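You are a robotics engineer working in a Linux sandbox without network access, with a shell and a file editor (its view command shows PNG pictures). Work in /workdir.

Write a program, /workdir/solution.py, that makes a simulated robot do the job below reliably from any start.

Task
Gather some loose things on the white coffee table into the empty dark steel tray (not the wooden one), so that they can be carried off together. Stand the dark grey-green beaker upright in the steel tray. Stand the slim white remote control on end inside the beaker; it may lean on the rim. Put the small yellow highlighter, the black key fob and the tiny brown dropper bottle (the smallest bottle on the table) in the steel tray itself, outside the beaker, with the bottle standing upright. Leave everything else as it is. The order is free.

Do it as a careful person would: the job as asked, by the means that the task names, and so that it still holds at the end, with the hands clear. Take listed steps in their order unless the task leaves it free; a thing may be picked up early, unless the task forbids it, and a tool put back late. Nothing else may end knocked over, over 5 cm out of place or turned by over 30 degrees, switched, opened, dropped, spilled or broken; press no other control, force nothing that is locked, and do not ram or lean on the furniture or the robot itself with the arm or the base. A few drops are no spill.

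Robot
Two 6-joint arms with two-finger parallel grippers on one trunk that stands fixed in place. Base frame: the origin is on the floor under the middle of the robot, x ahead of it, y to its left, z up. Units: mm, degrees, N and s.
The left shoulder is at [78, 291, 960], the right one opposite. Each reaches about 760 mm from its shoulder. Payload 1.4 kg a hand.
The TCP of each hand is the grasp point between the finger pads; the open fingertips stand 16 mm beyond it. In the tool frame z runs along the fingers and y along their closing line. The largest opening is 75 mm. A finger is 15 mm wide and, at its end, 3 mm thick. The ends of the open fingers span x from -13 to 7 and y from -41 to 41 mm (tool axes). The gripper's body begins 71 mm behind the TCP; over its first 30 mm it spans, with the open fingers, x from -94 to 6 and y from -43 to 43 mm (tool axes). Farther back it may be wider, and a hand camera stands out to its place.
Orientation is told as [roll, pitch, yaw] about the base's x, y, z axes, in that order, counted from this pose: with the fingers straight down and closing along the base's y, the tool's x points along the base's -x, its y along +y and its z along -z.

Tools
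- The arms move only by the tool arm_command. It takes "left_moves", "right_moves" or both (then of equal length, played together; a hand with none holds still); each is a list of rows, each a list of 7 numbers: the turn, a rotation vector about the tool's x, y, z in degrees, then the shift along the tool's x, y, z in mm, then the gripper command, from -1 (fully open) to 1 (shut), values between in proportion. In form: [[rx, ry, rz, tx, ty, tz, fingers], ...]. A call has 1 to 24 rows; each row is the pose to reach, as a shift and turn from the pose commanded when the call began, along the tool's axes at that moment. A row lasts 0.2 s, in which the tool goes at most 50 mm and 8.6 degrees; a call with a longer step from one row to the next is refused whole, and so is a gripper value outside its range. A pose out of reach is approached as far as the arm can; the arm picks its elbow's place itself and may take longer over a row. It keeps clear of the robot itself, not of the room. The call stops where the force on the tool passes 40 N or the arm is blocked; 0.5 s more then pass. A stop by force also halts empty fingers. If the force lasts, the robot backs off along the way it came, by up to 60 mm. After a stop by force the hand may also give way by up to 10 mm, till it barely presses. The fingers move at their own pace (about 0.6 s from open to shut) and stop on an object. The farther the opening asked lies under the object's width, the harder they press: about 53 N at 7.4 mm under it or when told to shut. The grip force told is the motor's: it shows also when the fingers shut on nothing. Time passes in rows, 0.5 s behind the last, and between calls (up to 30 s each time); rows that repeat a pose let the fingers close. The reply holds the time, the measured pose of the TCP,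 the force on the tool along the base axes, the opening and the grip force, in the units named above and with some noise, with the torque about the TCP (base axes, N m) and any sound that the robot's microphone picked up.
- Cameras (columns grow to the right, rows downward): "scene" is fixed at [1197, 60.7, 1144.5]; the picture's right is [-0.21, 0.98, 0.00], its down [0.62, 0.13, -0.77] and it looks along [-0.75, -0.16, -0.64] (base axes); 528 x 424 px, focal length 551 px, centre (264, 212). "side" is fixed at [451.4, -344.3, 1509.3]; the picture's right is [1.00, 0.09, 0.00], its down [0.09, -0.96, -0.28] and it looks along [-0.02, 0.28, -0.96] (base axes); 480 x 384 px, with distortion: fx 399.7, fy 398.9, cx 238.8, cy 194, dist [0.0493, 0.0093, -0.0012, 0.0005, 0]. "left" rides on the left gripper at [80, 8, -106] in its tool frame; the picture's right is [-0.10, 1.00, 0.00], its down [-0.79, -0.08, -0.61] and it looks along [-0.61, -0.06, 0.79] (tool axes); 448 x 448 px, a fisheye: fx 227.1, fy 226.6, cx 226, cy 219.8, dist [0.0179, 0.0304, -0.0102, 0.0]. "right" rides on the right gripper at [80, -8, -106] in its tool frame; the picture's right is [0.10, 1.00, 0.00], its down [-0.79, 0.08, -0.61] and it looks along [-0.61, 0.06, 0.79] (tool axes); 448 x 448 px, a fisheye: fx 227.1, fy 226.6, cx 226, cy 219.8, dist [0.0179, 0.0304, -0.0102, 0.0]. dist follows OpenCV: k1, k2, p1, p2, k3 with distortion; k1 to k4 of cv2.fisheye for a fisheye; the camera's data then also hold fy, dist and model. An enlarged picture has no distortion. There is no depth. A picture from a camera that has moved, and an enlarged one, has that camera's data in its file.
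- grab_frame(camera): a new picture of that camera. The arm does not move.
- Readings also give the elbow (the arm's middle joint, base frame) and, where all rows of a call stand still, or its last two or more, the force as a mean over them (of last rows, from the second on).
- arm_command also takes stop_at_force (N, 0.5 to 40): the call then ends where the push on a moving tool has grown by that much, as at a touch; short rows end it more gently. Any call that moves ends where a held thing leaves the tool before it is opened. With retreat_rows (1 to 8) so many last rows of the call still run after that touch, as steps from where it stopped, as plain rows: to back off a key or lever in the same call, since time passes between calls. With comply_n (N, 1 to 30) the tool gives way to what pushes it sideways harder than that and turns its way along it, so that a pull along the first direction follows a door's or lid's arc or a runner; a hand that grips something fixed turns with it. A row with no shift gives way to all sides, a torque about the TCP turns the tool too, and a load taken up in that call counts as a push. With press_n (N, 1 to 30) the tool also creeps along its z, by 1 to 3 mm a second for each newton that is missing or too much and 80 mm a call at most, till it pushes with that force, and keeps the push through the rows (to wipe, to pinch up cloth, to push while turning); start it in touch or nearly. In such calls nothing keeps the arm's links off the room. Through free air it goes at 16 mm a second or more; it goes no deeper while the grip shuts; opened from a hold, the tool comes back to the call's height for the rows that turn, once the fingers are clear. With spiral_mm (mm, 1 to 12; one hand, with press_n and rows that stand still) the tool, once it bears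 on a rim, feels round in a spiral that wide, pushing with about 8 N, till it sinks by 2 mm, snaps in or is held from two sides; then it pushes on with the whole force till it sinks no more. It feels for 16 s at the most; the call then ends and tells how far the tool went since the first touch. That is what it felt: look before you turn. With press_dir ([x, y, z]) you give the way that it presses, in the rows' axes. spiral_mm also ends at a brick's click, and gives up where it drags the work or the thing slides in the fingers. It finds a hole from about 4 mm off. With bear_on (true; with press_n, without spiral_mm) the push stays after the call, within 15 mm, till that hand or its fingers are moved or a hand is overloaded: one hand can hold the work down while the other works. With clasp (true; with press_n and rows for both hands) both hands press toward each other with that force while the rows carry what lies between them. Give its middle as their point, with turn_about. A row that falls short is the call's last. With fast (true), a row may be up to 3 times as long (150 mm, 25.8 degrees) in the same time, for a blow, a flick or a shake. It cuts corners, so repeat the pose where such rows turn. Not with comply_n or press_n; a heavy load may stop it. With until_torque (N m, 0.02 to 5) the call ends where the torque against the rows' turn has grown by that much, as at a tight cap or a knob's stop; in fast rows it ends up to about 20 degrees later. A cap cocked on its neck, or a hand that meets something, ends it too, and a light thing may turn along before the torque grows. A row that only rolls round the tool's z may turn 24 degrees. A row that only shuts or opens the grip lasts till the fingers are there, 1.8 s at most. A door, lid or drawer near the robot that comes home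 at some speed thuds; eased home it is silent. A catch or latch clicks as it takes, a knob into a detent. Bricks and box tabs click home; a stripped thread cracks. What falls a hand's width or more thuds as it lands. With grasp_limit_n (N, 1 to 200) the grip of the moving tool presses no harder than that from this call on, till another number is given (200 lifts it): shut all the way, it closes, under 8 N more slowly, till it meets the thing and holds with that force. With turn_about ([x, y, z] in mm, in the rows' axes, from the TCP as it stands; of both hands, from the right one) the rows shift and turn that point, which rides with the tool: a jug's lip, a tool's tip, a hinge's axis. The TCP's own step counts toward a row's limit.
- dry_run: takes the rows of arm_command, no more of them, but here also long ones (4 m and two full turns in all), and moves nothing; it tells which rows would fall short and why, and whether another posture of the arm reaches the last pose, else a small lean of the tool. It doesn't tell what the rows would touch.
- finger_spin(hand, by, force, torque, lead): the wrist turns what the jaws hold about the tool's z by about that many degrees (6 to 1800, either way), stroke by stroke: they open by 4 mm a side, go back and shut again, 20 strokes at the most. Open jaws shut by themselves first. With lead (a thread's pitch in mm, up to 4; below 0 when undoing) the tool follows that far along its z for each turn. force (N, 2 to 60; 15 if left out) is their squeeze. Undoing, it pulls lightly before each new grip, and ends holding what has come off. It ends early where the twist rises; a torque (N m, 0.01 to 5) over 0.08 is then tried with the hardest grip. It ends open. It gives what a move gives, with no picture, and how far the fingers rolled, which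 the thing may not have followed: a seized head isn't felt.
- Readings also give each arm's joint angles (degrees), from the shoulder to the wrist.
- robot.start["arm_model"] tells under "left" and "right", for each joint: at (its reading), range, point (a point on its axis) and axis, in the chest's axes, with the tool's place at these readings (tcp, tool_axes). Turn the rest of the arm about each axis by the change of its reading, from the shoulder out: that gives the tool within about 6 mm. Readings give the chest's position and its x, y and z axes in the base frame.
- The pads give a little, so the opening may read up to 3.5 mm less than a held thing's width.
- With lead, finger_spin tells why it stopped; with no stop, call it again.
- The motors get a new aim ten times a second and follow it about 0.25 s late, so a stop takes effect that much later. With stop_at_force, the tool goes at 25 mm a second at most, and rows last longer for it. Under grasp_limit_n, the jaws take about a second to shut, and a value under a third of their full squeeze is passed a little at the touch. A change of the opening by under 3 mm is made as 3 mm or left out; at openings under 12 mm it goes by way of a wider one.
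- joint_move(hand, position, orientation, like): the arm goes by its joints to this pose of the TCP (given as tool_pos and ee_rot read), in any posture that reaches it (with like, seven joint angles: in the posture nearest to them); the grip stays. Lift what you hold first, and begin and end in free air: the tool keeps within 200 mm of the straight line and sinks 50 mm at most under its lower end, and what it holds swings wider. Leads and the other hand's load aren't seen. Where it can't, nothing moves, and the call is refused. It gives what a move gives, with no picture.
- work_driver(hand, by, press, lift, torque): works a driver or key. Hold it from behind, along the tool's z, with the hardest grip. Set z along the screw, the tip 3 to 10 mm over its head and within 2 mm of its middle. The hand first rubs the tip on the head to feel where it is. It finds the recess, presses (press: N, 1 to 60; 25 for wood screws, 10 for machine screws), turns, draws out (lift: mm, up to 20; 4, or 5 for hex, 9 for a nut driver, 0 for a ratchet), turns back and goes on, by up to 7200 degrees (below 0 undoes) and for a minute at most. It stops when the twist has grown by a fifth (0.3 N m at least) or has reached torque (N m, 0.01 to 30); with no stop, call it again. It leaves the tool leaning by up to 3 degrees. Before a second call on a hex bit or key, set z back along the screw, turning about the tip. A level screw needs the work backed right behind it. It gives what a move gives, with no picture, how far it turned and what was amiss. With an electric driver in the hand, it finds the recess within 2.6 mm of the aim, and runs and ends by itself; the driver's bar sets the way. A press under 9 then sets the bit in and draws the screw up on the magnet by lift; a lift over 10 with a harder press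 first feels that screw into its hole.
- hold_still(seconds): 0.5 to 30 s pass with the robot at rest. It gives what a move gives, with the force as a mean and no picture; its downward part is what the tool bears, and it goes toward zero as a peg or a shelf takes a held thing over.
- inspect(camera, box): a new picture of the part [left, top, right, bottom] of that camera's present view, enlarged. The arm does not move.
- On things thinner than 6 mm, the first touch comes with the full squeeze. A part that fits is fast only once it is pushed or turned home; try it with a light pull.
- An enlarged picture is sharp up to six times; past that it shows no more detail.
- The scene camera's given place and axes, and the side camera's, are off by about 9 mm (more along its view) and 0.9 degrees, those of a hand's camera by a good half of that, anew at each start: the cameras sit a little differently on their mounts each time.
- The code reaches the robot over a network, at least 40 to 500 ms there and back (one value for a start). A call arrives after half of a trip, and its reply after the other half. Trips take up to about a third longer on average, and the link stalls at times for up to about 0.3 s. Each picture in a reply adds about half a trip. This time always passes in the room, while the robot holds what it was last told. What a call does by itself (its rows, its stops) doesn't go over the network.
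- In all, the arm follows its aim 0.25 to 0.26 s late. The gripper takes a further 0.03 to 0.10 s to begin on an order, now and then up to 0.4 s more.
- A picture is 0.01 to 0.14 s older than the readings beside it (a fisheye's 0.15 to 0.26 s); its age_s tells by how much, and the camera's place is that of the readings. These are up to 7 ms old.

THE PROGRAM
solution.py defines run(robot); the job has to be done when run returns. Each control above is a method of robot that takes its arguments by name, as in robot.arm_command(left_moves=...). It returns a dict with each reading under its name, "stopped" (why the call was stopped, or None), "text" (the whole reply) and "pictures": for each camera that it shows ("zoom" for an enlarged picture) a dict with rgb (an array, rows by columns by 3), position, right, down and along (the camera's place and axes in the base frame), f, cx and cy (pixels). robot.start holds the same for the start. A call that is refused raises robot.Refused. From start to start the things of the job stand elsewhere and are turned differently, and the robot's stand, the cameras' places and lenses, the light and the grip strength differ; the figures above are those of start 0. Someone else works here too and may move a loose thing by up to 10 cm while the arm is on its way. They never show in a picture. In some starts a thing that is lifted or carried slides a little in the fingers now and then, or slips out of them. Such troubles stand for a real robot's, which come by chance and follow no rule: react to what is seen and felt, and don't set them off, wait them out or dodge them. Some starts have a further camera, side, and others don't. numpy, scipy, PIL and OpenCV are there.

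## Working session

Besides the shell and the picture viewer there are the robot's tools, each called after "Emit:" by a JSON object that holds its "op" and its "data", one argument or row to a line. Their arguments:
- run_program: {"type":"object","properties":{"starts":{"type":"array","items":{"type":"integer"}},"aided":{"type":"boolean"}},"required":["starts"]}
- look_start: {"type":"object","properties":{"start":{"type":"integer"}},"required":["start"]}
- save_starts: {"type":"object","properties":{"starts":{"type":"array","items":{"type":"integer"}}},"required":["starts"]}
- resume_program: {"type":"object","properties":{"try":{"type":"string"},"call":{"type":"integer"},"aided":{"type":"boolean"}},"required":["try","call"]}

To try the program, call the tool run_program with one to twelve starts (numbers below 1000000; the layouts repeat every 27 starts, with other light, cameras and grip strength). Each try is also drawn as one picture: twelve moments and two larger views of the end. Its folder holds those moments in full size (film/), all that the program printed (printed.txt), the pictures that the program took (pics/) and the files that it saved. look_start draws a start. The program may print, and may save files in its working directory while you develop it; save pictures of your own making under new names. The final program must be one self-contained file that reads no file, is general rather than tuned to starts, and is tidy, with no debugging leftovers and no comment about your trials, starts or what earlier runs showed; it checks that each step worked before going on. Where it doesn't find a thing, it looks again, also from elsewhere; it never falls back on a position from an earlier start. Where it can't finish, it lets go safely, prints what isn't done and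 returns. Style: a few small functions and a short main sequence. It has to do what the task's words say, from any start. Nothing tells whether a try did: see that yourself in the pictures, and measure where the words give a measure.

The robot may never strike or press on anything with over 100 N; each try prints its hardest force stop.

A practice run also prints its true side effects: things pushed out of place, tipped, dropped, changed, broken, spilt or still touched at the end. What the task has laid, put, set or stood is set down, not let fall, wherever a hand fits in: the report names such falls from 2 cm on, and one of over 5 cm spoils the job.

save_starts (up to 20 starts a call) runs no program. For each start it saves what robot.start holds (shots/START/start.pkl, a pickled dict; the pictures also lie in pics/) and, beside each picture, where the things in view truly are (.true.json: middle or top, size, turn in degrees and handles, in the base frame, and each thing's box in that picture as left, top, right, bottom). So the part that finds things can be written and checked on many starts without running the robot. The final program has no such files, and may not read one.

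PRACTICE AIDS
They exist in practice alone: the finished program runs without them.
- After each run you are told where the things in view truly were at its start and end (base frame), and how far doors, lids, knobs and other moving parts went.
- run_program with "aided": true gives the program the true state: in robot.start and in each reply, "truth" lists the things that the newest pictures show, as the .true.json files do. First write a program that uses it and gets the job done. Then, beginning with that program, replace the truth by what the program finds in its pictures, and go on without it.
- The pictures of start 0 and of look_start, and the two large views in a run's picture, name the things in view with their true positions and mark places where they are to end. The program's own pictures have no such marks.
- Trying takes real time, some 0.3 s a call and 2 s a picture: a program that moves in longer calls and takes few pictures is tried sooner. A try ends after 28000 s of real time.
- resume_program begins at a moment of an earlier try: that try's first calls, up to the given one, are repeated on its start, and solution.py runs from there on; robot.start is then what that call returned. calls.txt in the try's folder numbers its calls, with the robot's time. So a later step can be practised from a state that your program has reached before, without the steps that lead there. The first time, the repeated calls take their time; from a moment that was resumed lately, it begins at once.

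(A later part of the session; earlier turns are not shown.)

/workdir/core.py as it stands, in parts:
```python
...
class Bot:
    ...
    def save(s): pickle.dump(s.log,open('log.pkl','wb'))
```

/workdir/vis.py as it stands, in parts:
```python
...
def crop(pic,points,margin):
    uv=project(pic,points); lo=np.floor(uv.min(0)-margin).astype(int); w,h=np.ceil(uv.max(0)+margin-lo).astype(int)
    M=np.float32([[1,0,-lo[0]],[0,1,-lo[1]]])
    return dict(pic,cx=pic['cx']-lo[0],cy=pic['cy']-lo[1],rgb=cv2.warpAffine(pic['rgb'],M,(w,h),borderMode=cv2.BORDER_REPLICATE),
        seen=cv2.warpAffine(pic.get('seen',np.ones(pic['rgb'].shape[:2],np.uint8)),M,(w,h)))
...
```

Emit:
{"op": "run_program", "data": {
  "starts": [500,501,502,503,504,505,506,507,508,509,510,511]
}}

```text
start 500: the program ran to its end; ended at 658 s after 467 calls; force stops 0; side effects: none; picture: runs/057_start500/film.png
truly, at the start (base frame, mm): dark green beaker middle [651.0, -245.0, 479.0], turned 156.0 degrees; steel tray top [490.0, -40.0, 427.0], turned -90.0 degrees; remote control middle [504.0, -289.0, 433.0], turned 136.0 degrees; tea cup top [651.0, -245.0, 430.0], turned 156.0 degrees; small highlighter middle [454.0, 222.0, 431.0], turned 126.0 degrees; key fob middle [588.0, 161.0, 432.0], turned 118.0 degrees; dropper bottle middle [330.0, 190.0, 459.0], turned -90.0 degrees; lid middle [330.0, 190.0, 488.0], turned -90.0 degrees; tall red tea tin lid middle [417.0, 385.0, 667.0], turned -92.0 degrees; tall red tea tin middle [417.0, 385.0, 569.0], turned -92.0 degrees; round red tea caddy lid middle [586.0, 374.0, 634.0], turned -90.0 degrees; steel tray middle [490.0, -40.0, 449.0], turned -90.0 degrees; round red tea caddy middle [586.0, 374.0, 548.0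], turned -90.0 degrees; orange tea tin lid middle [414.0, 479.0, 630.0], turned -92.0 degrees; slim red tea caddy lid middle [539.0, 461.0, 614.0], turned -90.0 degrees; orange tea tin middle [414.0, 479.0, 548.0], turned -92.0 degrees
truly, at the end (base frame, mm): dark green beaker middle [555.0, -73.0, 483.0], turned -164.0 degrees; steel tray top [490.0, -40.0, 427.0], turned -90.0 degrees; remote control middle [555.0, -69.0, 501.0], turned -102.0 degrees; tea cup top [555.0, -73.0, 434.0], turned -164.0 degrees; small highlighter middle [387.0, -24.0, 435.0], turned 20.0 degrees; key fob middle [394.0, 29.0, 436.0], turned 20.0 degrees; dropper bottle middle [480.0, 24.0, 463.0], turned -90.0 degrees; tall red tea tin lid middle [417.0, 385.0, 667.0], turned -92.0 degrees; orange tea tin lid middle [414.0, 479.0, 630.0], turned -92.0 degrees; tall red tea tin middle [417.0, 385.0, 569.0], turned -92.0 degrees; round red tea caddy lid middle [586.0, 374.0, 634.0], turned -90.0 degrees; slim red tea caddy lid middle [539.0, 461.0, 614.0], turned -90.0 degrees; orange tea tin middle [414.0, 479.0, 548.0], turned -92.0 degrees; lid middle [480.0, 24.0, 492.0], turned -90.0 degrees; round red tea caddy middle [586.0, 374.0, 548.0], turned -90.0 degrees; slim red tea caddy middle [539.0, 461.0, 537.0], turned -90.0 degrees
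Everything is in the tray.

start 501: the program ran to its end; ended at 626 s after 462 calls; force stops 0; side effects: none; picture: runs/057_start501/film.png
truly, at the start (base frame, mm): dark green beaker middle [577.0, -373.0, 479.0], turned -163.0 degrees; steel tray top [496.0, -54.0, 427.0], turned -92.0 degrees; remote control middle [402.0, -272.0, 433.0], turned 41.0 degrees; tea cup top [577.0, -373.0, 430.0], turned -163.0 degrees; small highlighter middle [427.0, 210.0, 431.0], turned 120.0 degrees; key fob middle [636.0, 159.0, 432.0], turned -86.0 degrees; dropper bottle middle [330.0, 190.0, 459.0], turned -90.0 degrees; lid middle [330.0, 190.0, 488.0], turned -90.0 degrees; tall red tea tin lid middle [417.0, 385.0, 667.0], turned -92.0 degrees; steel tray middle [496.0, -54.0, 449.0], turned -92.0 degrees; tall red tea tin middle [417.0, 385.0, 569.0], turned -92.0 degrees; round red tea caddy lid middle [586.0, 374.0, 634.0], turned -90.0 degrees; round red tea caddy middle [586.0, 374.0, 548.0], turned -90.0 degrees; orange tea tin lid middle [414.0, 479.0, 630.0], turned -92.0 degrees; slim red tea caddy lid middle [539.0, 461.0, 614.0], turned -90.0 degrees
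truly, at the end (base frame, mm): dark green beaker middle [547.0, -82.0, 483.0], turned -107.0 degrees; steel tray top [496.0, -54.0, 427.0], turned -92.0 degrees; remote control middle [548.0, -81.0, 501.0], turned 16.0 degrees; tea cup top [547.0, -82.0, 434.0], turned -107.0 degrees; small highlighter middle [394.0, -28.0, 435.0], turned 19.0 degrees; key fob middle [407.0, -100.0, 436.0], turned 161.0 degrees; dropper bottle middle [507.0, 11.0, 463.0], turned -133.0 degrees; tall red tea tin lid middle [417.0, 385.0, 667.0], turned -92.0 degrees; orange tea tin lid middle [414.0, 479.0, 630.0], turned -92.0 degrees; tall red tea tin middle [417.0, 385.0, 569.0], turned -92.0 degrees; round red tea caddy lid middle [586.0, 374.0, 634.0], turned -90.0 degrees; slim red tea caddy lid middle [539.0, 461.0, 614.0], turned -90.0 degrees; orange tea tin middle [414.0, 479.0, 548.0], turned -92.0 degrees; lid middle [507.0, 11.0, 492.0], turned -133.0 degrees; round red tea caddy middle [586.0, 374.0, 548.0], turned -90.0 degrees; steel tray middle [496.0, -54.0, 449.0], turned -92.0 degrees
Everything is in the tray.

start 502: the program ran to its end; ended at 680 s after 537 calls; force stops 0; side effects: none; picture: runs/057_start502/film.png
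truly, at the start (base frame, mm): dark green beaker middle [616.0, -445.0, 479.0], turned 47.0 degrees; steel tray top [583.0, -44.0, 427.0], turned 90.0 degrees; remote control middle [464.0, -394.0, 433.0], turned 18.0 degrees; tea cup top [616.0, -445.0, 430.0], turned 47.0 degrees; small highlighter middle [475.0, 164.0, 431.0], turned -65.0 degrees; key fob middle [590.0, 204.0, 432.0], turned 162.0 degrees; dropper bottle middle [380.0, 140.0, 459.0], turned -90.0 degrees; lid middle [380.0, 140.0, 488.0], turned -90.0 degrees; tall red tea tin lid middle [467.0, 335.0, 667.0], turned -92.0 degrees; tall red tea tin middle [467.0, 335.0, 569.0], turned -92.0 degrees; round red tea caddy lid middle [636.0, 324.0, 634.0], turned -90.0 degrees; orange tea tin lid middle [464.0, 429.0, 630.0], turned -92.0 degrees; steel tray middle [583.0, -44.0, 449.0], turned 90.0 degrees; round red tea caddy middle [636.0, 324.0, 548.0], turned -90.0 degrees; slim red tea caddy lid middle [589.0, 412.0, 614.0], turned -90.0 degrees; orange tea tin middle [464.0, 429.0, 548.0], turned -92.0 degrees
truly, at the end (base frame, mm): dark green beaker middle [628.0, -78.0, 483.0], turned 88.0 degrees; steel tray top [583.0, -44.0, 427.0], turned 90.0 degrees; remote control middle [632.0, -75.0, 501.0], turned 32.0 degrees; tea cup top [628.0, -78.0, 434.0], turned 88.0 degrees; small highlighter middle [463.0, -57.0, 435.0], turned -78.0 degrees; key fob middle [490.0, 19.0, 436.0], turned 160.0 degrees; dropper bottle middle [525.0, -96.0, 463.0], turned -92.0 degrees; tall red tea tin lid middle [467.0, 335.0, 667.0], turned -92.0 degrees; orange tea tin lid middle [464.0, 429.0, 630.0], turned -92.0 degrees; tall red tea tin middle [467.0, 335.0, 569.0], turned -92.0 degrees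; lid middle [525.0, -96.0, 492.0], turned -92.0 degrees; slim red tea caddy lid middle [589.0, 412.0, 614.0], turned -90.0 degrees; round red tea caddy lid middle [636.0, 324.0, 634.0], turned -90.0 degrees; orange tea tin middle [464.0, 429.0, 548.0], turned -92.0 degrees; slim red tea caddy middle [589.0, 412.0, 537.0], turned -90.0 degrees; steel tray middle [583.0, -44.0, 449.0], turned 90.0 degrees
the fob did not come to rest as it should
Everything is in the tray.

start 503: the program ran to its end; ended at 713 s after 520 calls; force stops 0; side effects: none; picture: runs/057_start503/film.png
truly, at the start (base frame, mm): dark green beaker middle [658.0, -367.0, 479.0], turned 168.0 degrees; steel tray top [590.0, -90.0, 427.0], turned -90.0 degrees; remote control middle [499.0, -353.0, 433.0], turned -87.0 degrees; tea cup top [658.0, -367.0, 430.0], turned 168.0 degrees; small highlighter middle [473.0, 206.0, 431.0], turned 52.0 degrees; key fob middle [617.0, 119.0, 432.0], turned 157.0 degrees; dropper bottle middle [430.0, 140.0, 459.0], turned -90.0 degrees; lid middle [430.0, 140.0, 488.0], turned -90.0 degrees; tall red tea tin lid middle [517.0, 335.0, 667.0], turned -92.0 degrees; tall red tea tin middle [517.0, 335.0, 569.0], turned -92.0 degrees; orange tea tin lid middle [514.0, 429.0, 630.0], turned -92.0 degrees; round red tea caddy lid middle [686.0, 324.0, 634.0], turned -90.0 degrees; orange tea tin middle [514.0, 429.0, 548.0], turned -92.0 degrees; slim red tea caddy lid middle [639.0, 412.0, 614.0], turned -90.0 degrees; steel tray middle [590.0, -90.0, 449.0], turned -90.0 degrees; round red tea caddy middle [686.0, 324.0, 548.0], turned -90.0 degrees
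truly, at the end (base frame, mm): dark green beaker middle [637.0, -121.0, 483.0], turned -167.0 degrees; steel tray top [590.0, -90.0, 427.0], turned -90.0 degrees; remote control middle [640.0, -124.0, 501.0], turned -52.0 degrees; tea cup top [637.0, -121.0, 434.0], turned -167.0 degrees; small highlighter middle [493.0, -50.0, 435.0], turned -41.0 degrees; key fob middle [466.0, -70.0, 436.0], turned 139.0 degrees; dropper bottle middle [478.0, -152.0, 463.0], turned -110.0 degrees; tall red tea tin lid middle [517.0, 335.0, 667.0], turned -92.0 degrees; lid middle [478.0, -152.0, 492.0], turned -110.0 degrees; orange tea tin lid middle [514.0, 429.0, 630.0], turned -92.0 degrees; tall red tea tin middle [517.0, 335.0, 569.0], turned -92.0 degrees; orange tea tin middle [514.0, 429.0, 548.0], turned -92.0 degrees; steel tray middle [590.0, -90.0, 449.0], turned -90.0 degrees; slim red tea caddy lid middle [639.0, 412.0, 614.0], turned -90.0 degrees; round red tea caddy lid middle [686.0, 324.0, 634.0], turned -90.0 degrees; pack of plasters middle [481.0, 528.0, 511.0], turned -86.0 degrees
the fob did not come to rest as it should
Everything is in the tray.

start 504: the program ran to its end; ended at 555 s after 423 calls; force stops 0; side effects: none; picture: runs/057_start504/film.png
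truly, at the start (base frame, mm): dark green beaker middle [588.0, -259.0, 479.0], turned 170.0 degrees; steel tray top [547.0, 28.0, 427.0], turned 85.0 degrees; remote control middle [444.0, -325.0, 433.0], turned 11.0 degrees; tea cup top [588.0, -259.0, 430.0], turned 170.0 degrees; small highlighter middle [450.0, 284.0, 431.0], turned -12.0 degrees; key fob middle [568.0, 255.0, 432.0], turned -155.0 degrees; dropper bottle middle [380.0, 240.0, 459.0], turned -90.0 degrees; lid middle [380.0, 240.0, 488.0], turned -90.0 degrees; tall red tea tin lid middle [467.0, 435.0, 667.0], turned -92.0 degrees; tall red tea tin middle [467.0, 435.0, 569.0], turned -92.0 degrees; round red tea caddy lid middle [636.0, 424.0, 634.0], turned -90.0 degrees; steel tray middle [547.0, 28.0, 449.0], turned 85.0 degrees; orange tea tin lid middle [464.0, 529.0, 630.0], turned -92.0 degrees; round red tea caddy middle [636.0, 424.0, 548.0], turned -90.0 degrees; slim red tea caddy lid middle [589.0, 511.0, 614.0], turned -90.0 degrees; orange tea tin middle [464.0, 529.0, 548.0], turned -92.0 degrees
truly, at the end (base frame, mm): dark green beaker middle [598.0, -19.0, 483.0], turned 161.0 degrees; steel tray top [547.0, 28.0, 427.0], turned 85.0 degrees; remote control middle [603.0, -15.0, 501.0], turned 30.0 degrees; tea cup top [598.0, -19.0, 434.0], turned 161.0 degrees; small highlighter middle [415.0, 34.0, 435.0], turned -81.0 degrees; key fob middle [445.0, 84.0, 436.0], turned 135.0 degrees; dropper bottle middle [513.0, 98.0, 463.0], turned -123.0 degrees; tall red tea tin lid middle [467.0, 435.0, 667.0], turned -92.0 degrees; orange tea tin lid middle [464.0, 529.0, 630.0], turned -92.0 degrees; tall red tea tin middle [467.0, 435.0, 569.0], turned -92.0 degrees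; orange tea tin middle [464.0, 529.0, 548.0], turned -92.0 degrees; round red tea caddy lid middle [636.0, 424.0, 634.0], turned -90.0 degrees; slim red tea caddy lid middle [589.0, 511.0, 614.0], turned -90.0 degrees; lid middle [513.0, 98.0, 492.0], turned -123.0 degrees; slim red tea caddy middle [589.0, 511.0, 537.0], turned -90.0 degrees; round red tea caddy middle [636.0, 424.0, 548.0], turned -90.0 degrees
Everything is in the tray.

start 505: the program ran to its end; ended at 531 s after 393 calls; force stops 0; side effects: none; picture: runs/057_start505/film.png
truly, at the start (base frame, mm): dark green beaker middle [528.0, -288.0, 479.0], turned 90.0 degrees; steel tray top [522.0, 28.0, 427.0], turned -91.0 degrees; remote control middle [326.0, -298.0, 433.0], turned 121.0 degrees; tea cup top [528.0, -288.0, 430.0], turned 90.0 degrees; small highlighter middle [394.0, 266.0, 431.0], turned 72.0 degrees; key fob middle [582.0, 266.0, 432.0], turned 132.0 degrees; dropper bottle middle [330.0, 240.0, 459.0], turned -90.0 degrees; tall red tea tin lid middle [417.0, 435.0, 667.0], turned -92.0 degrees; lid middle [330.0, 240.0, 488.0], turned -90.0 degrees; tall red tea tin middle [417.0, 435.0, 569.0], turned -92.0 degrees; round red tea caddy lid middle [586.0, 424.0, 634.0], turned -90.0 degrees; round red tea caddy middle [586.0, 424.0, 548.0], turned -90.0 degrees; orange tea tin lid middle [414.0, 529.0, 630.0], turned -92.0 degrees; slim red tea caddy lid middle [539.0, 511.0, 614.0], turned -90.0 degrees; steel tray middle [522.0, 28.0, 449.0], turned -91.0 degrees; orange tea tin middle [414.0, 529.0, 548.0], turned -92.0 degrees
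truly, at the end (base frame, mm): dark green beaker middle [554.0, -19.0, 483.0], turned 87.0 degrees; steel tray top [522.0, 28.0, 427.0], turned -91.0 degrees; remote control middle [558.0, -20.0, 501.0], turned 158.0 degrees; tea cup top [554.0, -19.0, 434.0], turned 87.0 degrees; small highlighter middle [392.0, 35.0, 435.0], turned -97.0 degrees; key fob middle [435.0, 93.0, 436.0], turned 158.0 degrees; dropper bottle middle [531.0, 93.0, 463.0], turned -92.0 degrees; tall red tea tin lid middle [417.0, 435.0, 667.0], turned -92.0 degrees; orange tea tin lid middle [414.0, 529.0, 630.0], turned -92.0 degrees; tall red tea tin middle [417.0, 435.0, 569.0], turned -92.0 degrees; round red tea caddy lid middle [586.0, 424.0, 634.0], turned -90.0 degrees; slim red tea caddy lid middle [539.0, 511.0, 614.0], turned -90.0 degrees; orange tea tin middle [414.0, 529.0, 548.0], turned -92.0 degrees; round red tea caddy middle [586.0, 424.0, 548.0], turned -90.0 degrees; slim red tea caddy middle [539.0, 511.0, 537.0], turned -90.0 degrees; lid middle [531.0, 93.0, 492.0], turned -92.0 degrees
Everything is in the tray.

start 506: the program ran to its end; ended at 599 s after 536 calls; force stops 0; side effects: none; picture: runs/057_start506/film.png
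truly, at the start (base frame, mm): dark green beaker middle [637.0, -360.0, 479.0], turned -139.0 degrees; steel tray top [501.0, -103.0, 427.0], turned 91.0 degrees; remote control middle [393.0, -425.0, 433.0], turned -43.0 degrees; tea cup top [637.0, -360.0, 430.0], turned -139.0 degrees; small highlighter middle [427.0, 160.0, 431.0], turned 92.0 degrees; key fob middle [649.0, 181.0, 432.0], turned -33.0 degrees; dropper bottle middle [380.0, 140.0, 459.0], turned -90.0 degrees; lid middle [380.0, 140.0, 488.0], turned -90.0 degrees; tall red tea tin lid middle [467.0, 335.0, 667.0], turned -92.0 degrees; steel tray middle [501.0, -103.0, 449.0], turned 91.0 degrees; tall red tea tin middle [467.0, 335.0, 569.0], turned -92.0 degrees; round red tea caddy lid middle [636.0, 324.0, 634.0], turned -90.0 degrees; orange tea tin lid middle [464.0, 429.0, 630.0], turned -92.0 degrees; round red tea caddy middle [636.0, 324.0, 548.0], turned -90.0 degrees; orange tea tin middle [464.0, 429.0, 548.0], turned -92.0 degrees; slim red tea caddy lid middle [589.0, 411.0, 614.0], turned -90.0 degrees
truly, at the end (base frame, mm): dark green beaker middle [561.0, -123.0, 483.0], turned -134.0 degrees; steel tray top [501.0, -103.0, 427.0], turned 91.0 degrees; remote control middle [564.0, -123.0, 501.0], turned -12.0 degrees; tea cup top [561.0, -123.0, 434.0], turned -134.0 degrees; small highlighter middle [388.0, -128.0, 435.0], turned -98.0 degrees; key fob middle [445.0, -61.0, 436.0], turned -19.0 degrees; dropper bottle middle [442.0, -164.0, 463.0], turned -87.0 degrees; tall red tea tin lid middle [467.0, 335.0, 667.0], turned -92.0 degrees; orange tea tin lid middle [464.0, 429.0, 630.0], turned -92.0 degrees; tall red tea tin middle [467.0, 335.0, 569.0], turned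 -92.0 degrees; lid middle [442.0, -164.0, 492.0], turned -87.0 degrees; round red tea caddy lid middle [636.0, 324.0, 634.0], turned -90.0 degrees; slim red tea caddy lid middle [589.0, 411.0, 614.0], turned -90.0 degrees; orange tea tin middle [464.0, 429.0, 548.0], turned -92.0 degrees; round red tea caddy middle [636.0, 324.0, 548.0], turned -90.0 degrees; steel tray middle [501.0, -103.0, 449.0], turned 91.0 degrees
Everything is in the tray.

start 507: the program ran to its end; ended at 538 s after 414 calls; force stops 0; side effects: none; picture: runs/057_start507/film.png
truly, at the start (base frame, mm): dark green beaker middle [552.0, -312.0, 479.0], turned -56.0 degrees; steel tray top [530.0, -27.0, 427.0], turned 91.0 degrees; remote control middle [407.0, -364.0, 433.0], turned 95.0 degrees; tea cup top [552.0, -312.0, 430.0], turned -56.0 degrees; small highlighter middle [538.0, 258.0, 431.0], turned 168.0 degrees; key fob middle [576.0, 159.0, 432.0], turned -177.0 degrees; dropper bottle middle [380.0, 190.0, 459.0], turned -90.0 degrees; lid middle [380.0, 190.0, 488.0], turned -90.0 degrees; tall red tea tin lid middle [467.0, 385.0, 667.0], turned -92.0 degrees; tall red tea tin middle [467.0, 385.0, 569.0], turned -92.0 degrees; round red tea caddy lid middle [636.0, 374.0, 634.0], turned -90.0 degrees; round red tea caddy middle [636.0, 374.0, 548.0], turned -90.0 degrees; orange tea tin lid middle [464.0, 479.0, 630.0], turned -92.0 degrees; steel tray middle [530.0, -27.0, 449.0], turned 91.0 degrees; slim red tea caddy lid middle [589.0, 461.0, 614.0], turned -90.0 degrees; orange tea tin middle [464.0, 479.0, 548.0], turned -92.0 degrees
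truly, at the end (base frame, mm): dark green beaker middle [549.0, -65.0, 483.0], turned 3.0 degrees; steel tray top [530.0, -27.0, 427.0], turned 91.0 degrees; remote control middle [552.0, -62.0, 501.0], turned 36.0 degrees; tea cup top [549.0, -65.0, 434.0], turned 3.0 degrees; small highlighter middle [400.0, -16.0, 435.0], turned 87.0 degrees; key fob middle [422.0, 49.0, 436.0], turned 161.0 degrees; dropper bottle middle [516.0, 36.0, 463.0], turned -89.0 degrees; tall red tea tin lid middle [467.0, 385.0, 667.0], turned -92.0 degrees; orange tea tin lid middle [464.0, 479.0, 630.0], turned -92.0 degrees; tall red tea tin middle [467.0, 385.0, 569.0], turned -92.0 degrees; round red tea caddy lid middle [636.0, 374.0, 634.0], turned -90.0 degrees; slim red tea caddy lid middle [589.0, 461.0, 614.0], turned -90.0 degrees; orange tea tin middle [464.0, 479.0, 548.0], turned -92.0 degrees; lid middle [516.0, 36.0, 492.0], turned -89.0 degrees; round red tea caddy middle [636.0, 374.0, 548.0], turned -90.0 degrees; steel tray middle [530.0, -27.0, 449.0], turned 91.0 degrees
Everything is in the tray.

start 508: the program ran to its end; ended at 540 s after 450 calls; force stops 0; side effects: none; picture: runs/057_start508/film.png
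truly, at the start (base frame, mm): dark green beaker middle [615.0, -319.0, 479.0], turned 22.0 degrees; steel tray top [495.0, 18.0, 427.0], turned 90.0 degrees; remote control middle [378.0, -308.0, 433.0], turned -101.0 degrees; tea cup top [615.0, -319.0, 430.0], turned 22.0 degrees; small highlighter middle [410.0, 234.0, 431.0], turned -44.0 degrees; key fob middle [641.0, 231.0, 432.0], turned 14.0 degrees; dropper bottle middle [330.0, 190.0, 459.0], turned -90.0 degrees; lid middle [330.0, 190.0, 488.0], turned -90.0 degrees; steel tray middle [495.0, 18.0, 449.0], turned 90.0 degrees; tall red tea tin lid middle [417.0, 385.0, 667.0], turned -92.0 degrees; tall red tea tin middle [417.0, 385.0, 569.0], turned -92.0 degrees; round red tea caddy lid middle [586.0, 374.0, 634.0], turned -90.0 degrees; round red tea caddy middle [586.0, 374.0, 548.0], turned -90.0 degrees; orange tea tin lid middle [414.0, 479.0, 630.0], turned -92.0 degrees; slim red tea caddy lid middle [539.0, 462.0, 614.0], turned -90.0 degrees; orange tea tin middle [414.0, 479.0, 548.0], turned -92.0 degrees
truly, at the end (base frame, mm): dark green beaker middle [541.0, -16.0, 483.0], turned 82.0 degrees; steel tray top [495.0, 19.0, 427.0], turned 89.0 degrees; remote control middle [543.0, -14.0, 501.0], turned -152.0 degrees; tea cup top [541.0, -16.0, 434.0], turned 82.0 degrees; small highlighter middle [388.0, 9.0, 435.0], turned -161.0 degrees; key fob middle [395.0, 80.0, 436.0], turned 18.0 degrees; dropper bottle middle [477.0, 73.0, 463.0], turned -73.0 degrees; tall red tea tin lid middle [417.0, 385.0, 667.0], turned -92.0 degrees; orange tea tin lid middle [414.0, 479.0, 630.0], turned -92.0 degrees; tall red tea tin middle [417.0, 385.0, 569.0], turned -92.0 degrees; round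 red tea caddy lid middle [586.0, 374.0, 634.0], turned -90.0 degrees; slim red tea caddy lid middle [539.0, 462.0, 614.0], turned -90.0 degrees; orange tea tin middle [414.0, 479.0, 548.0], turned -92.0 degrees; slim red tea caddy middle [539.0, 462.0, 537.0], turned -90.0 degrees; round red tea caddy middle [586.0, 374.0, 548.0], turned -90.0 degrees; lid middle [477.0, 73.0, 492.0], turned -73.0 degrees
truly, parts that move: coffee table drawer slides from 0 (shut) to 320 (open) mm: 0 at the start, 0 to 0 on the way, 0 at the end
Everything is in the tray.

start 509: the program ran to its end; ended at 642 s after 559 calls; force stops 0; side effects: none; picture: runs/057_start509/film.png
truly, at the start (base frame, mm): dark green beaker middle [621.0, -264.0, 479.0], turned 116.0 degrees; steel tray top [540.0, -40.0, 427.0], turned -90.0 degrees; remote control middle [456.0, -370.0, 433.0], turned -179.0 degrees; tea cup top [621.0, -264.0, 430.0], turned 116.0 degrees; small highlighter middle [519.0, 154.0, 431.0], turned 72.0 degrees; key fob middle [612.0, 222.0, 432.0], turned 128.0 degrees; dropper bottle middle [380.0, 190.0, 459.0], turned -90.0 degrees; lid middle [380.0, 190.0, 488.0], turned -90.0 degrees; tall red tea tin lid middle [467.0, 385.0, 667.0], turned -92.0 degrees; tall red tea tin middle [467.0, 385.0, 569.0], turned -92.0 degrees; round red tea caddy lid middle [636.0, 374.0, 634.0], turned -90.0 degrees; orange tea tin lid middle [464.0, 479.0, 630.0], turned -92.0 degrees; round red tea caddy middle [636.0, 374.0, 548.0], turned -90.0 degrees; slim red tea caddy lid middle [589.0, 462.0, 614.0], turned -90.0 degrees; steel tray middle [540.0, -40.0, 449.0], turned -90.0 degrees; orange tea tin middle [464.0, 479.0, 548.0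], turned -92.0 degrees
truly, at the end (base frame, mm): dark green beaker middle [596.0, -60.0, 483.0], turned 163.0 degrees; steel tray top [540.0, -40.0, 427.0], turned -90.0 degrees; remote control middle [595.0, -59.0, 501.0], turned 147.0 degrees; tea cup top [596.0, -60.0, 434.0], turned 163.0 degrees; small highlighter middle [418.0, -45.0, 435.0], turned 82.0 degrees; key fob middle [424.0, 25.0, 436.0], turned 161.0 degrees; dropper bottle middle [520.0, 26.0, 463.0], turned -89.0 degrees; tall red tea tin lid middle [467.0, 385.0, 667.0], turned -92.0 degrees; orange tea tin lid middle [464.0, 479.0, 630.0], turned -92.0 degrees; tall red tea tin middle [467.0, 385.0, 569.0], turned -92.0 degrees; round red tea caddy lid middle [636.0, 374.0, 634.0], turned -90.0 degrees; slim red tea caddy lid middle [589.0, 462.0, 614.0], turned -90.0 degrees; orange tea tin middle [464.0, 479.0, 548.0], turned -92.0 degrees; lid middle [520.0, 26.0, 492.0], turned -89.0 degrees; round red tea caddy middle [636.0, 374.0, 548.0], turned -90.0 degrees; steel tray middle [540.0, -40.0, 449.0], turned -90.0 degrees
there is no place for the remote as it is held
Everything is in the tray.

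start 510: the program ran to its end; ended at 503 s after 418 calls; force stops 0; side effects: none; picture: runs/057_start510/film.png
truly, at the start (base frame, mm): dark green beaker middle [585.0, -223.0, 479.0], turned 78.0 degrees; steel tray top [572.0, 2.0, 427.0], turned 91.0 degrees; remote control middle [444.0, -289.0, 433.0], turned -132.0 degrees; tea cup top [585.0, -223.0, 430.0], turned 78.0 degrees; small highlighter middle [563.0, 201.0, 431.0], turned 74.0 degrees; key fob middle [618.0, 221.0, 432.0], turned 82.0 degrees; dropper bottle middle [380.0, 240.0, 459.0], turned -90.0 degrees; lid middle [380.0, 240.0, 488.0], turned -90.0 degrees; tall red tea tin lid middle [467.0, 435.0, 667.0], turned -92.0 degrees; tall red tea tin middle [467.0, 435.0, 569.0], turned -92.0 degrees; round red tea caddy lid middle [636.0, 424.0, 634.0], turned -90.0 degrees; orange tea tin lid middle [464.0, 529.0, 630.0], turned -92.0 degrees; steel tray middle [572.0, 2.0, 449.0], turned 91.0 degrees; round red tea caddy middle [636.0, 424.0, 548.0], turned -90.0 degrees; slim red tea caddy lid middle [589.0, 512.0, 614.0], turned -90.0 degrees; orange tea tin middle [464.0, 529.0, 548.0], turned -92.0 degrees
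truly, at the end (base frame, mm): dark green beaker middle [605.0, -37.0, 483.0], turned 85.0 degrees; steel tray top [572.0, 2.0, 427.0], turned 91.0 degrees; remote control middle [610.0, -32.0, 501.0], turned 40.0 degrees; tea cup top [605.0, -37.0, 434.0], turned 85.0 degrees; small highlighter middle [465.0, -5.0, 435.0], turned 121.0 degrees; key fob middle [462.0, 57.0, 436.0], turned -40.0 degrees; dropper bottle middle [529.0, 68.0, 463.0], turned -89.0 degrees; tall red tea tin lid middle [467.0, 435.0, 667.0], turned -92.0 degrees; orange tea tin lid middle [464.0, 529.0, 630.0], turned -92.0 degrees; tall red tea tin middle [467.0, 435.0, 569.0], turned -92.0 degrees; round red tea caddy lid middle [636.0, 424.0, 634.0], turned -90.0 degrees; slim red tea caddy lid middle [589.0, 512.0, 614.0], turned -90.0 degrees; lid middle [529.0, 68.0, 492.0], turned -89.0 degrees; orange tea tin middle [464.0, 529.0, 548.0], turned -92.0 degrees; steel tray middle [572.0, 2.0, 449.0], turned 91.0 degrees; round red tea caddy middle [636.0, 424.0, 548.0], turned -90.0 degrees
the highlighter is not where it was
Everything is in the tray.

start 511: the program ran to its end; ended at 548 s after 386 calls; force stops 0; side effects: none; picture: runs/057_start511/film.png
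truly, at the start (base frame, mm): dark green beaker middle [607.0, -324.0, 479.0], turned -139.0 degrees; steel tray top [540.0, -40.0, 427.0], turned -90.0 degrees; remote control middle [443.0, -283.0, 433.0], turned 90.0 degrees; tea cup top [607.0, -324.0, 430.0], turned -139.0 degrees; small highlighter middle [443.0, 180.0, 431.0], turned 7.0 degrees; key fob middle [633.0, 176.0, 432.0], turned 18.0 degrees; dropper bottle middle [380.0, 190.0, 459.0], turned -90.0 degrees; lid middle [380.0, 190.0, 488.0], turned -90.0 degrees; tall red tea tin lid middle [467.0, 385.0, 667.0], turned -92.0 degrees; tall red tea tin middle [467.0, 385.0, 569.0], turned -92.0 degrees; steel tray middle [540.0, -40.0, 449.0], turned -90.0 degrees; round red tea caddy lid middle [636.0, 374.0, 634.0], turned -90.0 degrees; orange tea tin lid middle [464.0, 479.0, 630.0], turned -92.0 degrees; round red tea caddy middle [636.0, 374.0, 548.0], turned -90.0 degrees; slim red tea caddy lid middle [589.0, 461.0, 614.0], turned -90.0 degrees; orange tea tin middle [464.0, 479.0, 548.0], turned -92.0 degrees
truly, at the end (base frame, mm): dark green beaker middle [600.0, -73.0, 483.0], turned -157.0 degrees; steel tray top [540.0, -40.0, 427.0], turned -90.0 degrees; remote control middle [606.0, -73.0, 501.0], turned -180.0 degrees; tea cup top [600.0, -73.0, 434.0], turned -157.0 degrees; small highlighter middle [425.0, -43.0, 435.0], turned -60.0 degrees; key fob middle [451.0, -2.0, 436.0], turned -41.0 degrees; dropper bottle middle [495.0, 26.0, 463.0], turned -131.0 degrees; tall red tea tin lid middle [467.0, 385.0, 667.0], turned -92.0 degrees; orange tea tin lid middle [464.0, 479.0, 630.0], turned -92.0 degrees; tall red tea tin middle [467.0, 385.0, 569.0], turned -92.0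 degrees; round red tea caddy lid middle [636.0, 374.0, 634.0], turned -90.0 degrees; slim red tea caddy lid middle [589.0, 461.0, 614.0], turned -90.0 degrees; orange tea tin middle [464.0, 479.0, 548.0], turned -92.0 degrees; lid middle [495.0, 26.0, 492.0], turned -131.0 degrees; round red tea caddy middle [636.0, 374.0, 548.0], turned -90.0 degrees; slim red tea caddy middle [589.0, 461.0, 537.0], turned -90.0 degrees
Everything is in the tray.
```

```bash
cd /workdir && ls runs/057_start502 runs/057_start502/film && cat runs/057_start502/printed.txt && python3 -c "
from PIL import Image
print(Image.open('runs/057_start502/film.png').size)"
```

```text
runs/057_start502:
calls.txt
film
film.png
pics
printed.txt
solution.py

runs/057_start502/film:
00_0s.png
01_39s.png
02_83s.png
03_106s.png
04_149s.png
05_199s.png
06_268s.png
07_369s.png
08_475s.png
09_532s.png
10_622s.png
11_680s.png
the fob did not come to rest as it should
Everything is in the tray.
(1280, 1000)
```

View /workdir/runs/057_start503/film.png

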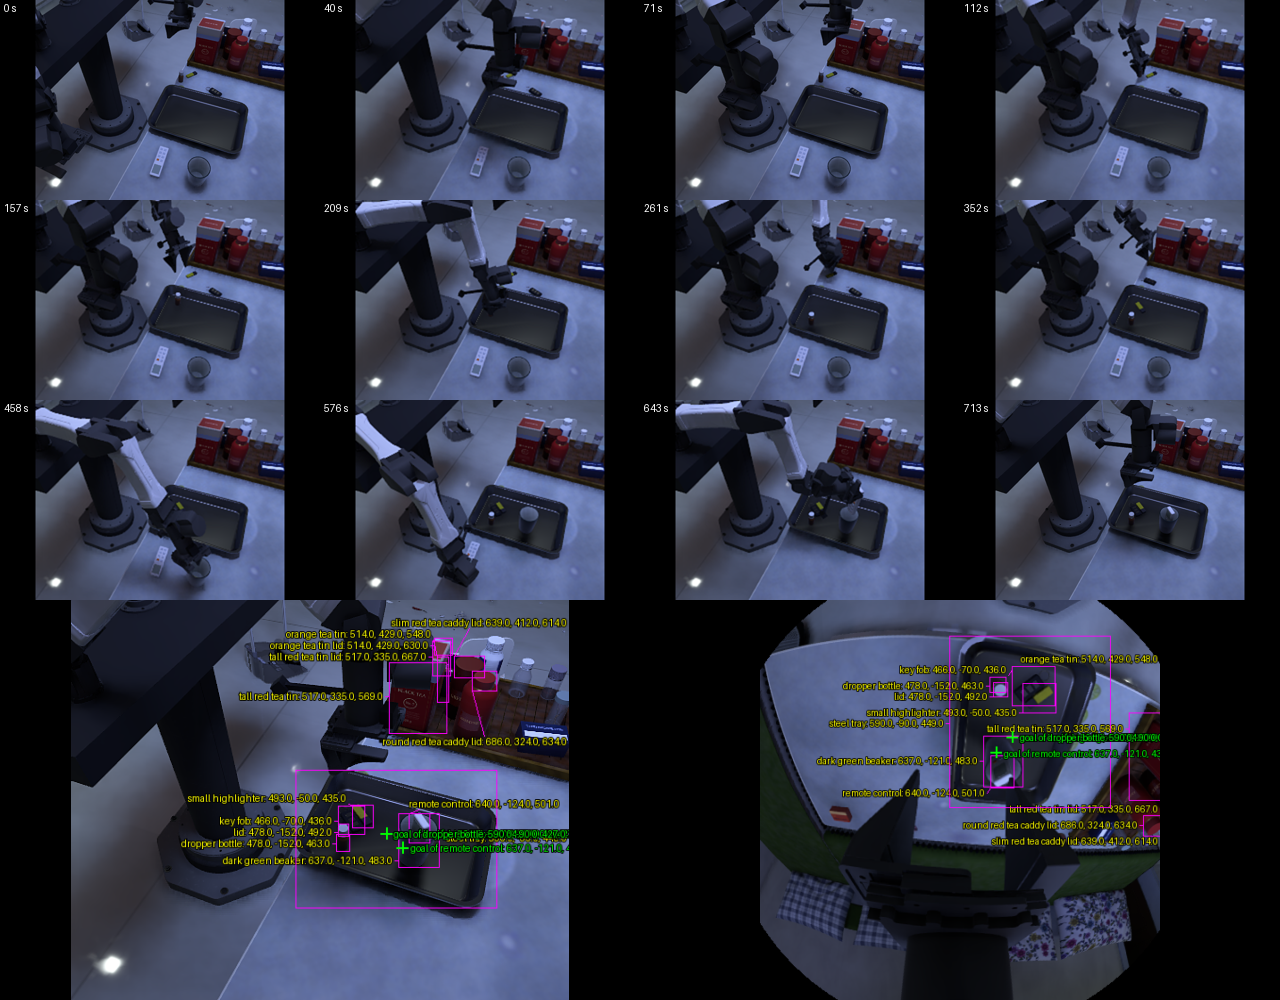

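```bash
cd /workdir && python3 - <<'E'
from PIL import Image, ImageDraw
import glob
W,H=400,330
m=Image.new('RGB',(4*W,3*H))
for k,n in enumerate(range(500,512)):
    f=sorted(glob.glob(f'runs/057_start{n}/film/*.png'))[-1]
    im=Image.open(f).convert('RGB')
    w,h=im.size
    im=im.crop((int(.25*w),int(.2*h),int(.98*w),int(.95*h))).resize((W,H),Image.LANCZOS)
    ImageDraw.Draw(im).text((4,4),str(n),fill=(255,255,0))
    m.paste(im,(k%4*W,k//4*H))
m.save('v/a.jpg',quality=90)
E
head -12 runs/057_start502/calls.txt | cut -c1-250; ls runs/057_start502/pics | head -5; ls runs/057_start502/pics | wc -l; grep -h -i -c -E "thud|sound|slip|left the" runs/057_start5*/calls.txt
```

```text
1 0.1 s grab_frame
2 2.5 s hold_still
3 2.7 s inspect
4 6.8 s hold_still
5 7.0 s inspect
6 11.6 s arm_command
7 13.5 s arm_command
8 14.6 s arm_command
9 15.8 s arm_command
10 18.9 s arm_command
11 19.8 s arm_command
12 21.0 s arm_command
000_left.json
000_left.png
000_right.json
000_right.png
000_scene.json
136
0
0
0
0
0
0
0
0
0
0
0
0
```

View /workdir/v/a.jpg

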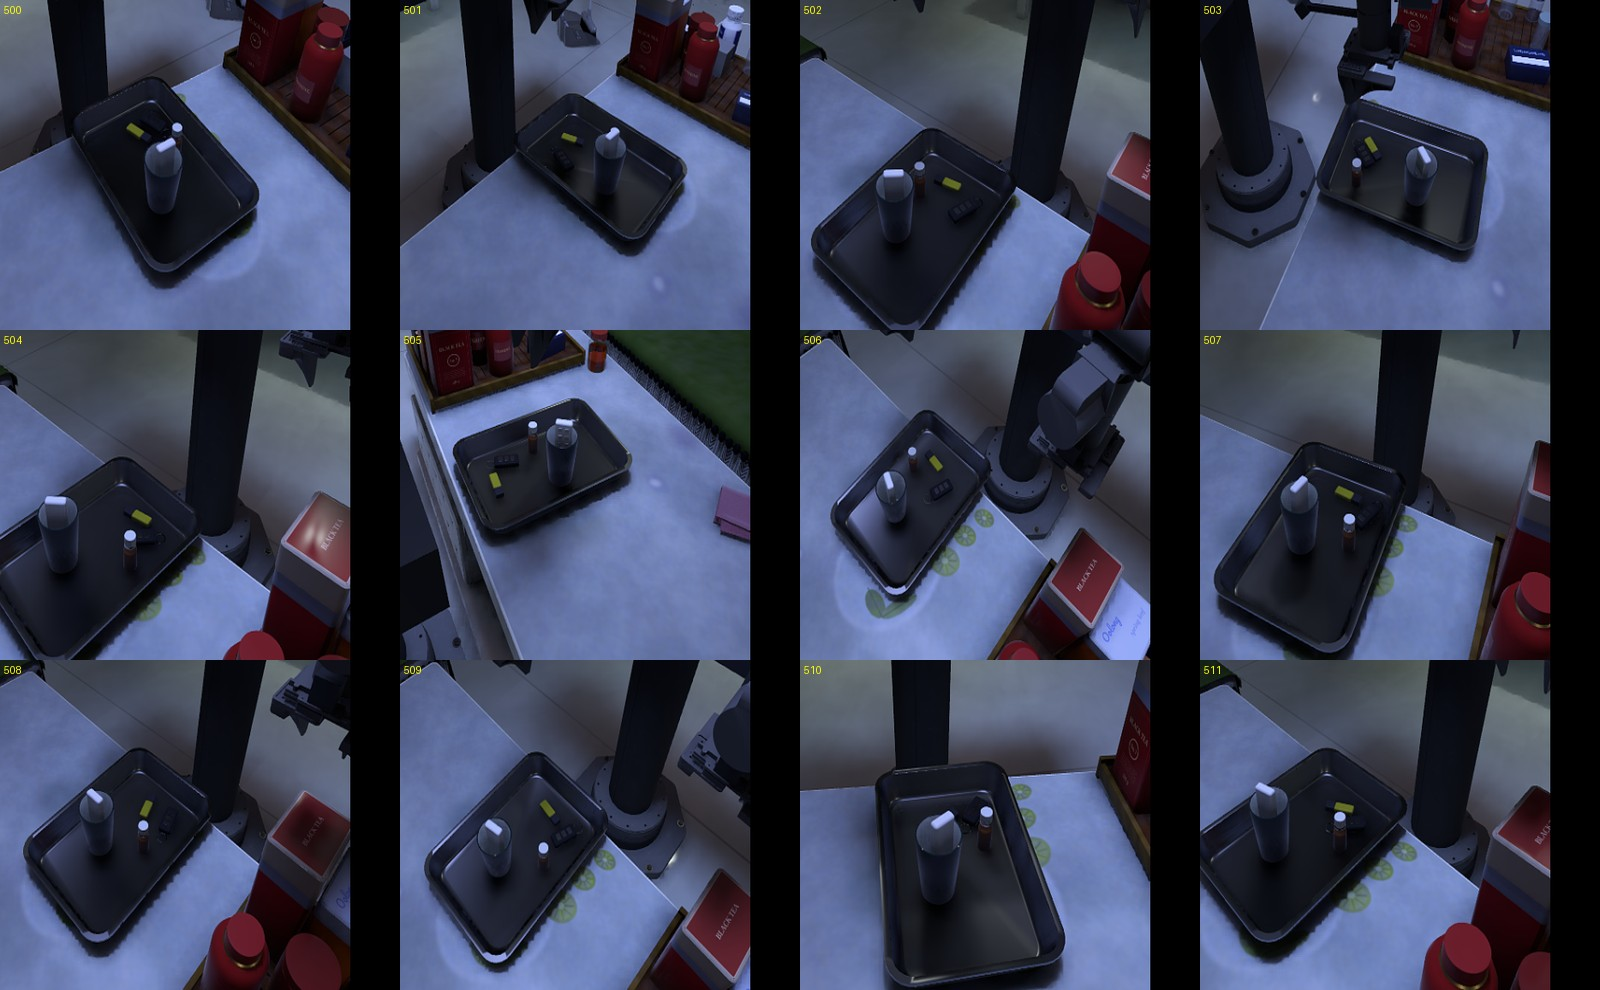

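```bash
cd /workdir && cat rp.py; for n in 502 503 509 510; do echo $n; ls runs/057_start$n/pics | grep png | tr '\n' ' '; echo; done; cat runs/057_start502/pics/$(ls runs/057_start502/pics | grep zoom.json | sed -n 12p)
```

```text
# raw pictures of a run
from dv import *
import json
from PIL import Image
def raw(path):
    j=json.load(open(path.replace('.png','.json'))); j['rgb']=np.array(Image.open(path).convert('RGB')); return j
if __name__=='__main__':
    run=sys.argv[1]; ims=[]
    for a in sys.argv[2:]:
        for f in sorted(glob.glob(f'runs/{run}*/pics/{a}_*.png')):
            im=bright(np.array(Image.open(f).convert('RGB')))
            if 'scene' not in f: im=im[::-1,::-1]
            im=cv2.resize(im,(448,448)); cv2.putText(im,os.path.basename(f),(2,16),0,.6,(255,255,0),1); ims.append(im)
    mont(ims,min(3,len(ims)),'v/a.jpg')
502
000_left.png 000_right.png 000_scene.png 000_side.png 001_scene.png 003_zoom.png 006_zoom.png 017_right.png 018_scene.png 020_zoom.png 023_zoom.png 026_zoom.png 038_left.png 039_scene.png 042_zoom.png 044_zoom.png 047_zoom.png 054_zoom.png 061_zoom.png 079_zoom.png 085_scene.png 087_zoom.png 106_zoom.png 118_zoom.png 141_zoom.png 148_scene.png 150_zoom.png 169_zoom.png 183_zoom.png 198_zoom.png 203_scene.png 205_zoom.png 233_zoom.png 245_zoom.png 276_zoom.png 286_left.png 287_scene.png 289_zoom.png 291_zoom.png 293_zoom.png 300_zoom.png 324_scene.png 342_zoom.png 355_zoom.png 370_zoom.png 378_scene.png 380_zoom.png 411_zoom.png 419_zoom.png 445_zoom.png 451_scene.png 453_zoom.png 476_zoom.png 484_zoom.png 501_zoom.png 508_zoom.png 510_zoom.png 516_zoom.png 518_zoom.png 565_right.png 566_scene.png 568_zoom.png 570_zoom.png 572_zoom.png 574_zoom.png 576_zoom.png 578_zoom.png 580_zoom.png 
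503
000_left.png 000_right.png 000_scene.png 000_side.png 001_scene.png 003_zoom.png 006_zoom.png 019_right.png 020_scene.png 022_zoom.png 025_zoom.png 041_left.png 042_scene.png 044_zoom.png 047_zoom.png 049_zoom.png 058_zoom.png 075_zoom.png 083_scene.png 085_zoom.png 110_zoom.png 123_zoom.png 142_zoom.png 147_scene.png 149_zoom.png 176_zoom.png 193_zoom.png 219_scene.png 240_zoom.png 255_zoom.png 277_zoom.png 288_zoom.png 313_scene.png 335_zoom.png 343_left.png 344_scene.png 346_zoom.png 348_zoom.png 350_zoom.png 363_zoom.png 381_zoom.png 389_scene.png 391_zoom.png 417_zoom.png 428_zoom.png 452_zoom.png 460_zoom.png 479_zoom.png 489_zoom.png 491_zoom.png 497_zoom.png 499_zoom.png 546_right.png 547_scene.png 549_zoom.png 551_zoom.png 553_zoom.png 555_zoom.png 557_zoom.png 559_zoom.png 561_zoom.png 563_zoom.png 
509
000_left.png 000_right.png 000_scene.png 000_side.png 001_scene.png 003_zoom.png 006_zoom.png 017_right.png 018_scene.png 020_zoom.png 023_zoom.png 026_zoom.png 028_zoom.png 031_zoom.png 033_zoom.png 036_zoom.png 038_zoom.png 041_zoom.png 053_left.png 054_scene.png 057_zoom.png 059_zoom.png 062_zoom.png 069_zoom.png 088_zoom.png 094_scene.png 096_zoom.png 121_zoom.png 129_zoom.png 161_scene.png 181_zoom.png 190_zoom.png 222_zoom.png 229_zoom.png 253_zoom.png 259_scene.png 261_zoom.png 285_zoom.png 298_zoom.png 313_zoom.png 323_scene.png 325_zoom.png 351_zoom.png 359_zoom.png 379_zoom.png 385_scene.png 387_zoom.png 412_zoom.png 418_zoom.png 435_zoom.png 441_zoom.png 443_zoom.png 452_zoom.png 454_zoom.png 497_right.png 498_scene.png 500_zoom.png 502_zoom.png 504_zoom.png 506_zoom.png 508_zoom.png 514_zoom.png 530_zoom.png 535_zoom.png 537_zoom.png 544_zoom.png 546_zoom.png 587_right.png 588_scene.png 590_zoom.png 592_zoom.png 594_zoom.png 596_zoom.png 598_zoom.png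 600_zoom.png 602_zoom.png 604_zoom.png 
510
000_left.png 000_right.png 000_scene.png 000_side.png 001_scene.png 003_zoom.png 006_zoom.png 019_right.png 020_scene.png 022_zoom.png 025_zoom.png 028_zoom.png 030_zoom.png 033_zoom.png 050_left.png 051_scene.png 053_zoom.png 056_zoom.png 058_zoom.png 067_zoom.png 084_zoom.png 091_scene.png 093_zoom.png 115_zoom.png 123_zoom.png 132_zoom.png 142_left.png 143_scene.png 145_zoom.png 147_zoom.png 149_zoom.png 158_zoom.png 182_scene.png 204_zoom.png 213_zoom.png 240_zoom.png 248_zoom.png 272_scene.png 294_zoom.png 308_zoom.png 327_zoom.png 334_scene.png 336_zoom.png 359_zoom.png 367_zoom.png 382_zoom.png 390_zoom.png 392_zoom.png 398_zoom.png 400_zoom.png 441_right.png 442_scene.png 444_zoom.png 446_zoom.png 448_zoom.png 450_zoom.png 452_zoom.png 454_zoom.png 456_zoom.png 
{"position": [399.7, 92.8, 541.3], "right": [0.6021, 0.7959, 0.0639], "down": [0.1646, -0.2021, 0.9654], "along": [0.7813, -0.5708, -0.2527], "f": 544.7, "cx": 203.3, "cy": 185.6, "age_s": 0.18}
```

```bash
cd /workdir && python3 - <<'E'
from PIL import Image, ImageDraw
import numpy as np, glob
rows={502:['245','276','286','293'],503:['288','335','343','350'],509:['435','443','454','497'],510:['058','123','132','142']}
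W=340
m=Image.new('RGB',(4*W,4*W))
for r,(n,ids) in enumerate(rows.items()):
    for c,i in enumerate(ids):
        f=glob.glob(f'runs/057_start{n}/pics/{i}_*.png')[0]
        a=np.array(Image.open(f).convert('RGB')).astype(float)
        a=(255*(a/max(np.percentile(a,99),1)).clip(0,1)**.7).astype(np.uint8)[::-1,::-1]
        im=Image.fromarray(a).resize((W,W),Image.LANCZOS)
        ImageDraw.Draw(im).text((4,4),f'{n} {f.split("/")[-1]}',fill=(255,255,0))
        m.paste(im,(c*W,r*W))
m.save('v/a.jpg',quality=88)
E
```

```text
(no output)
```

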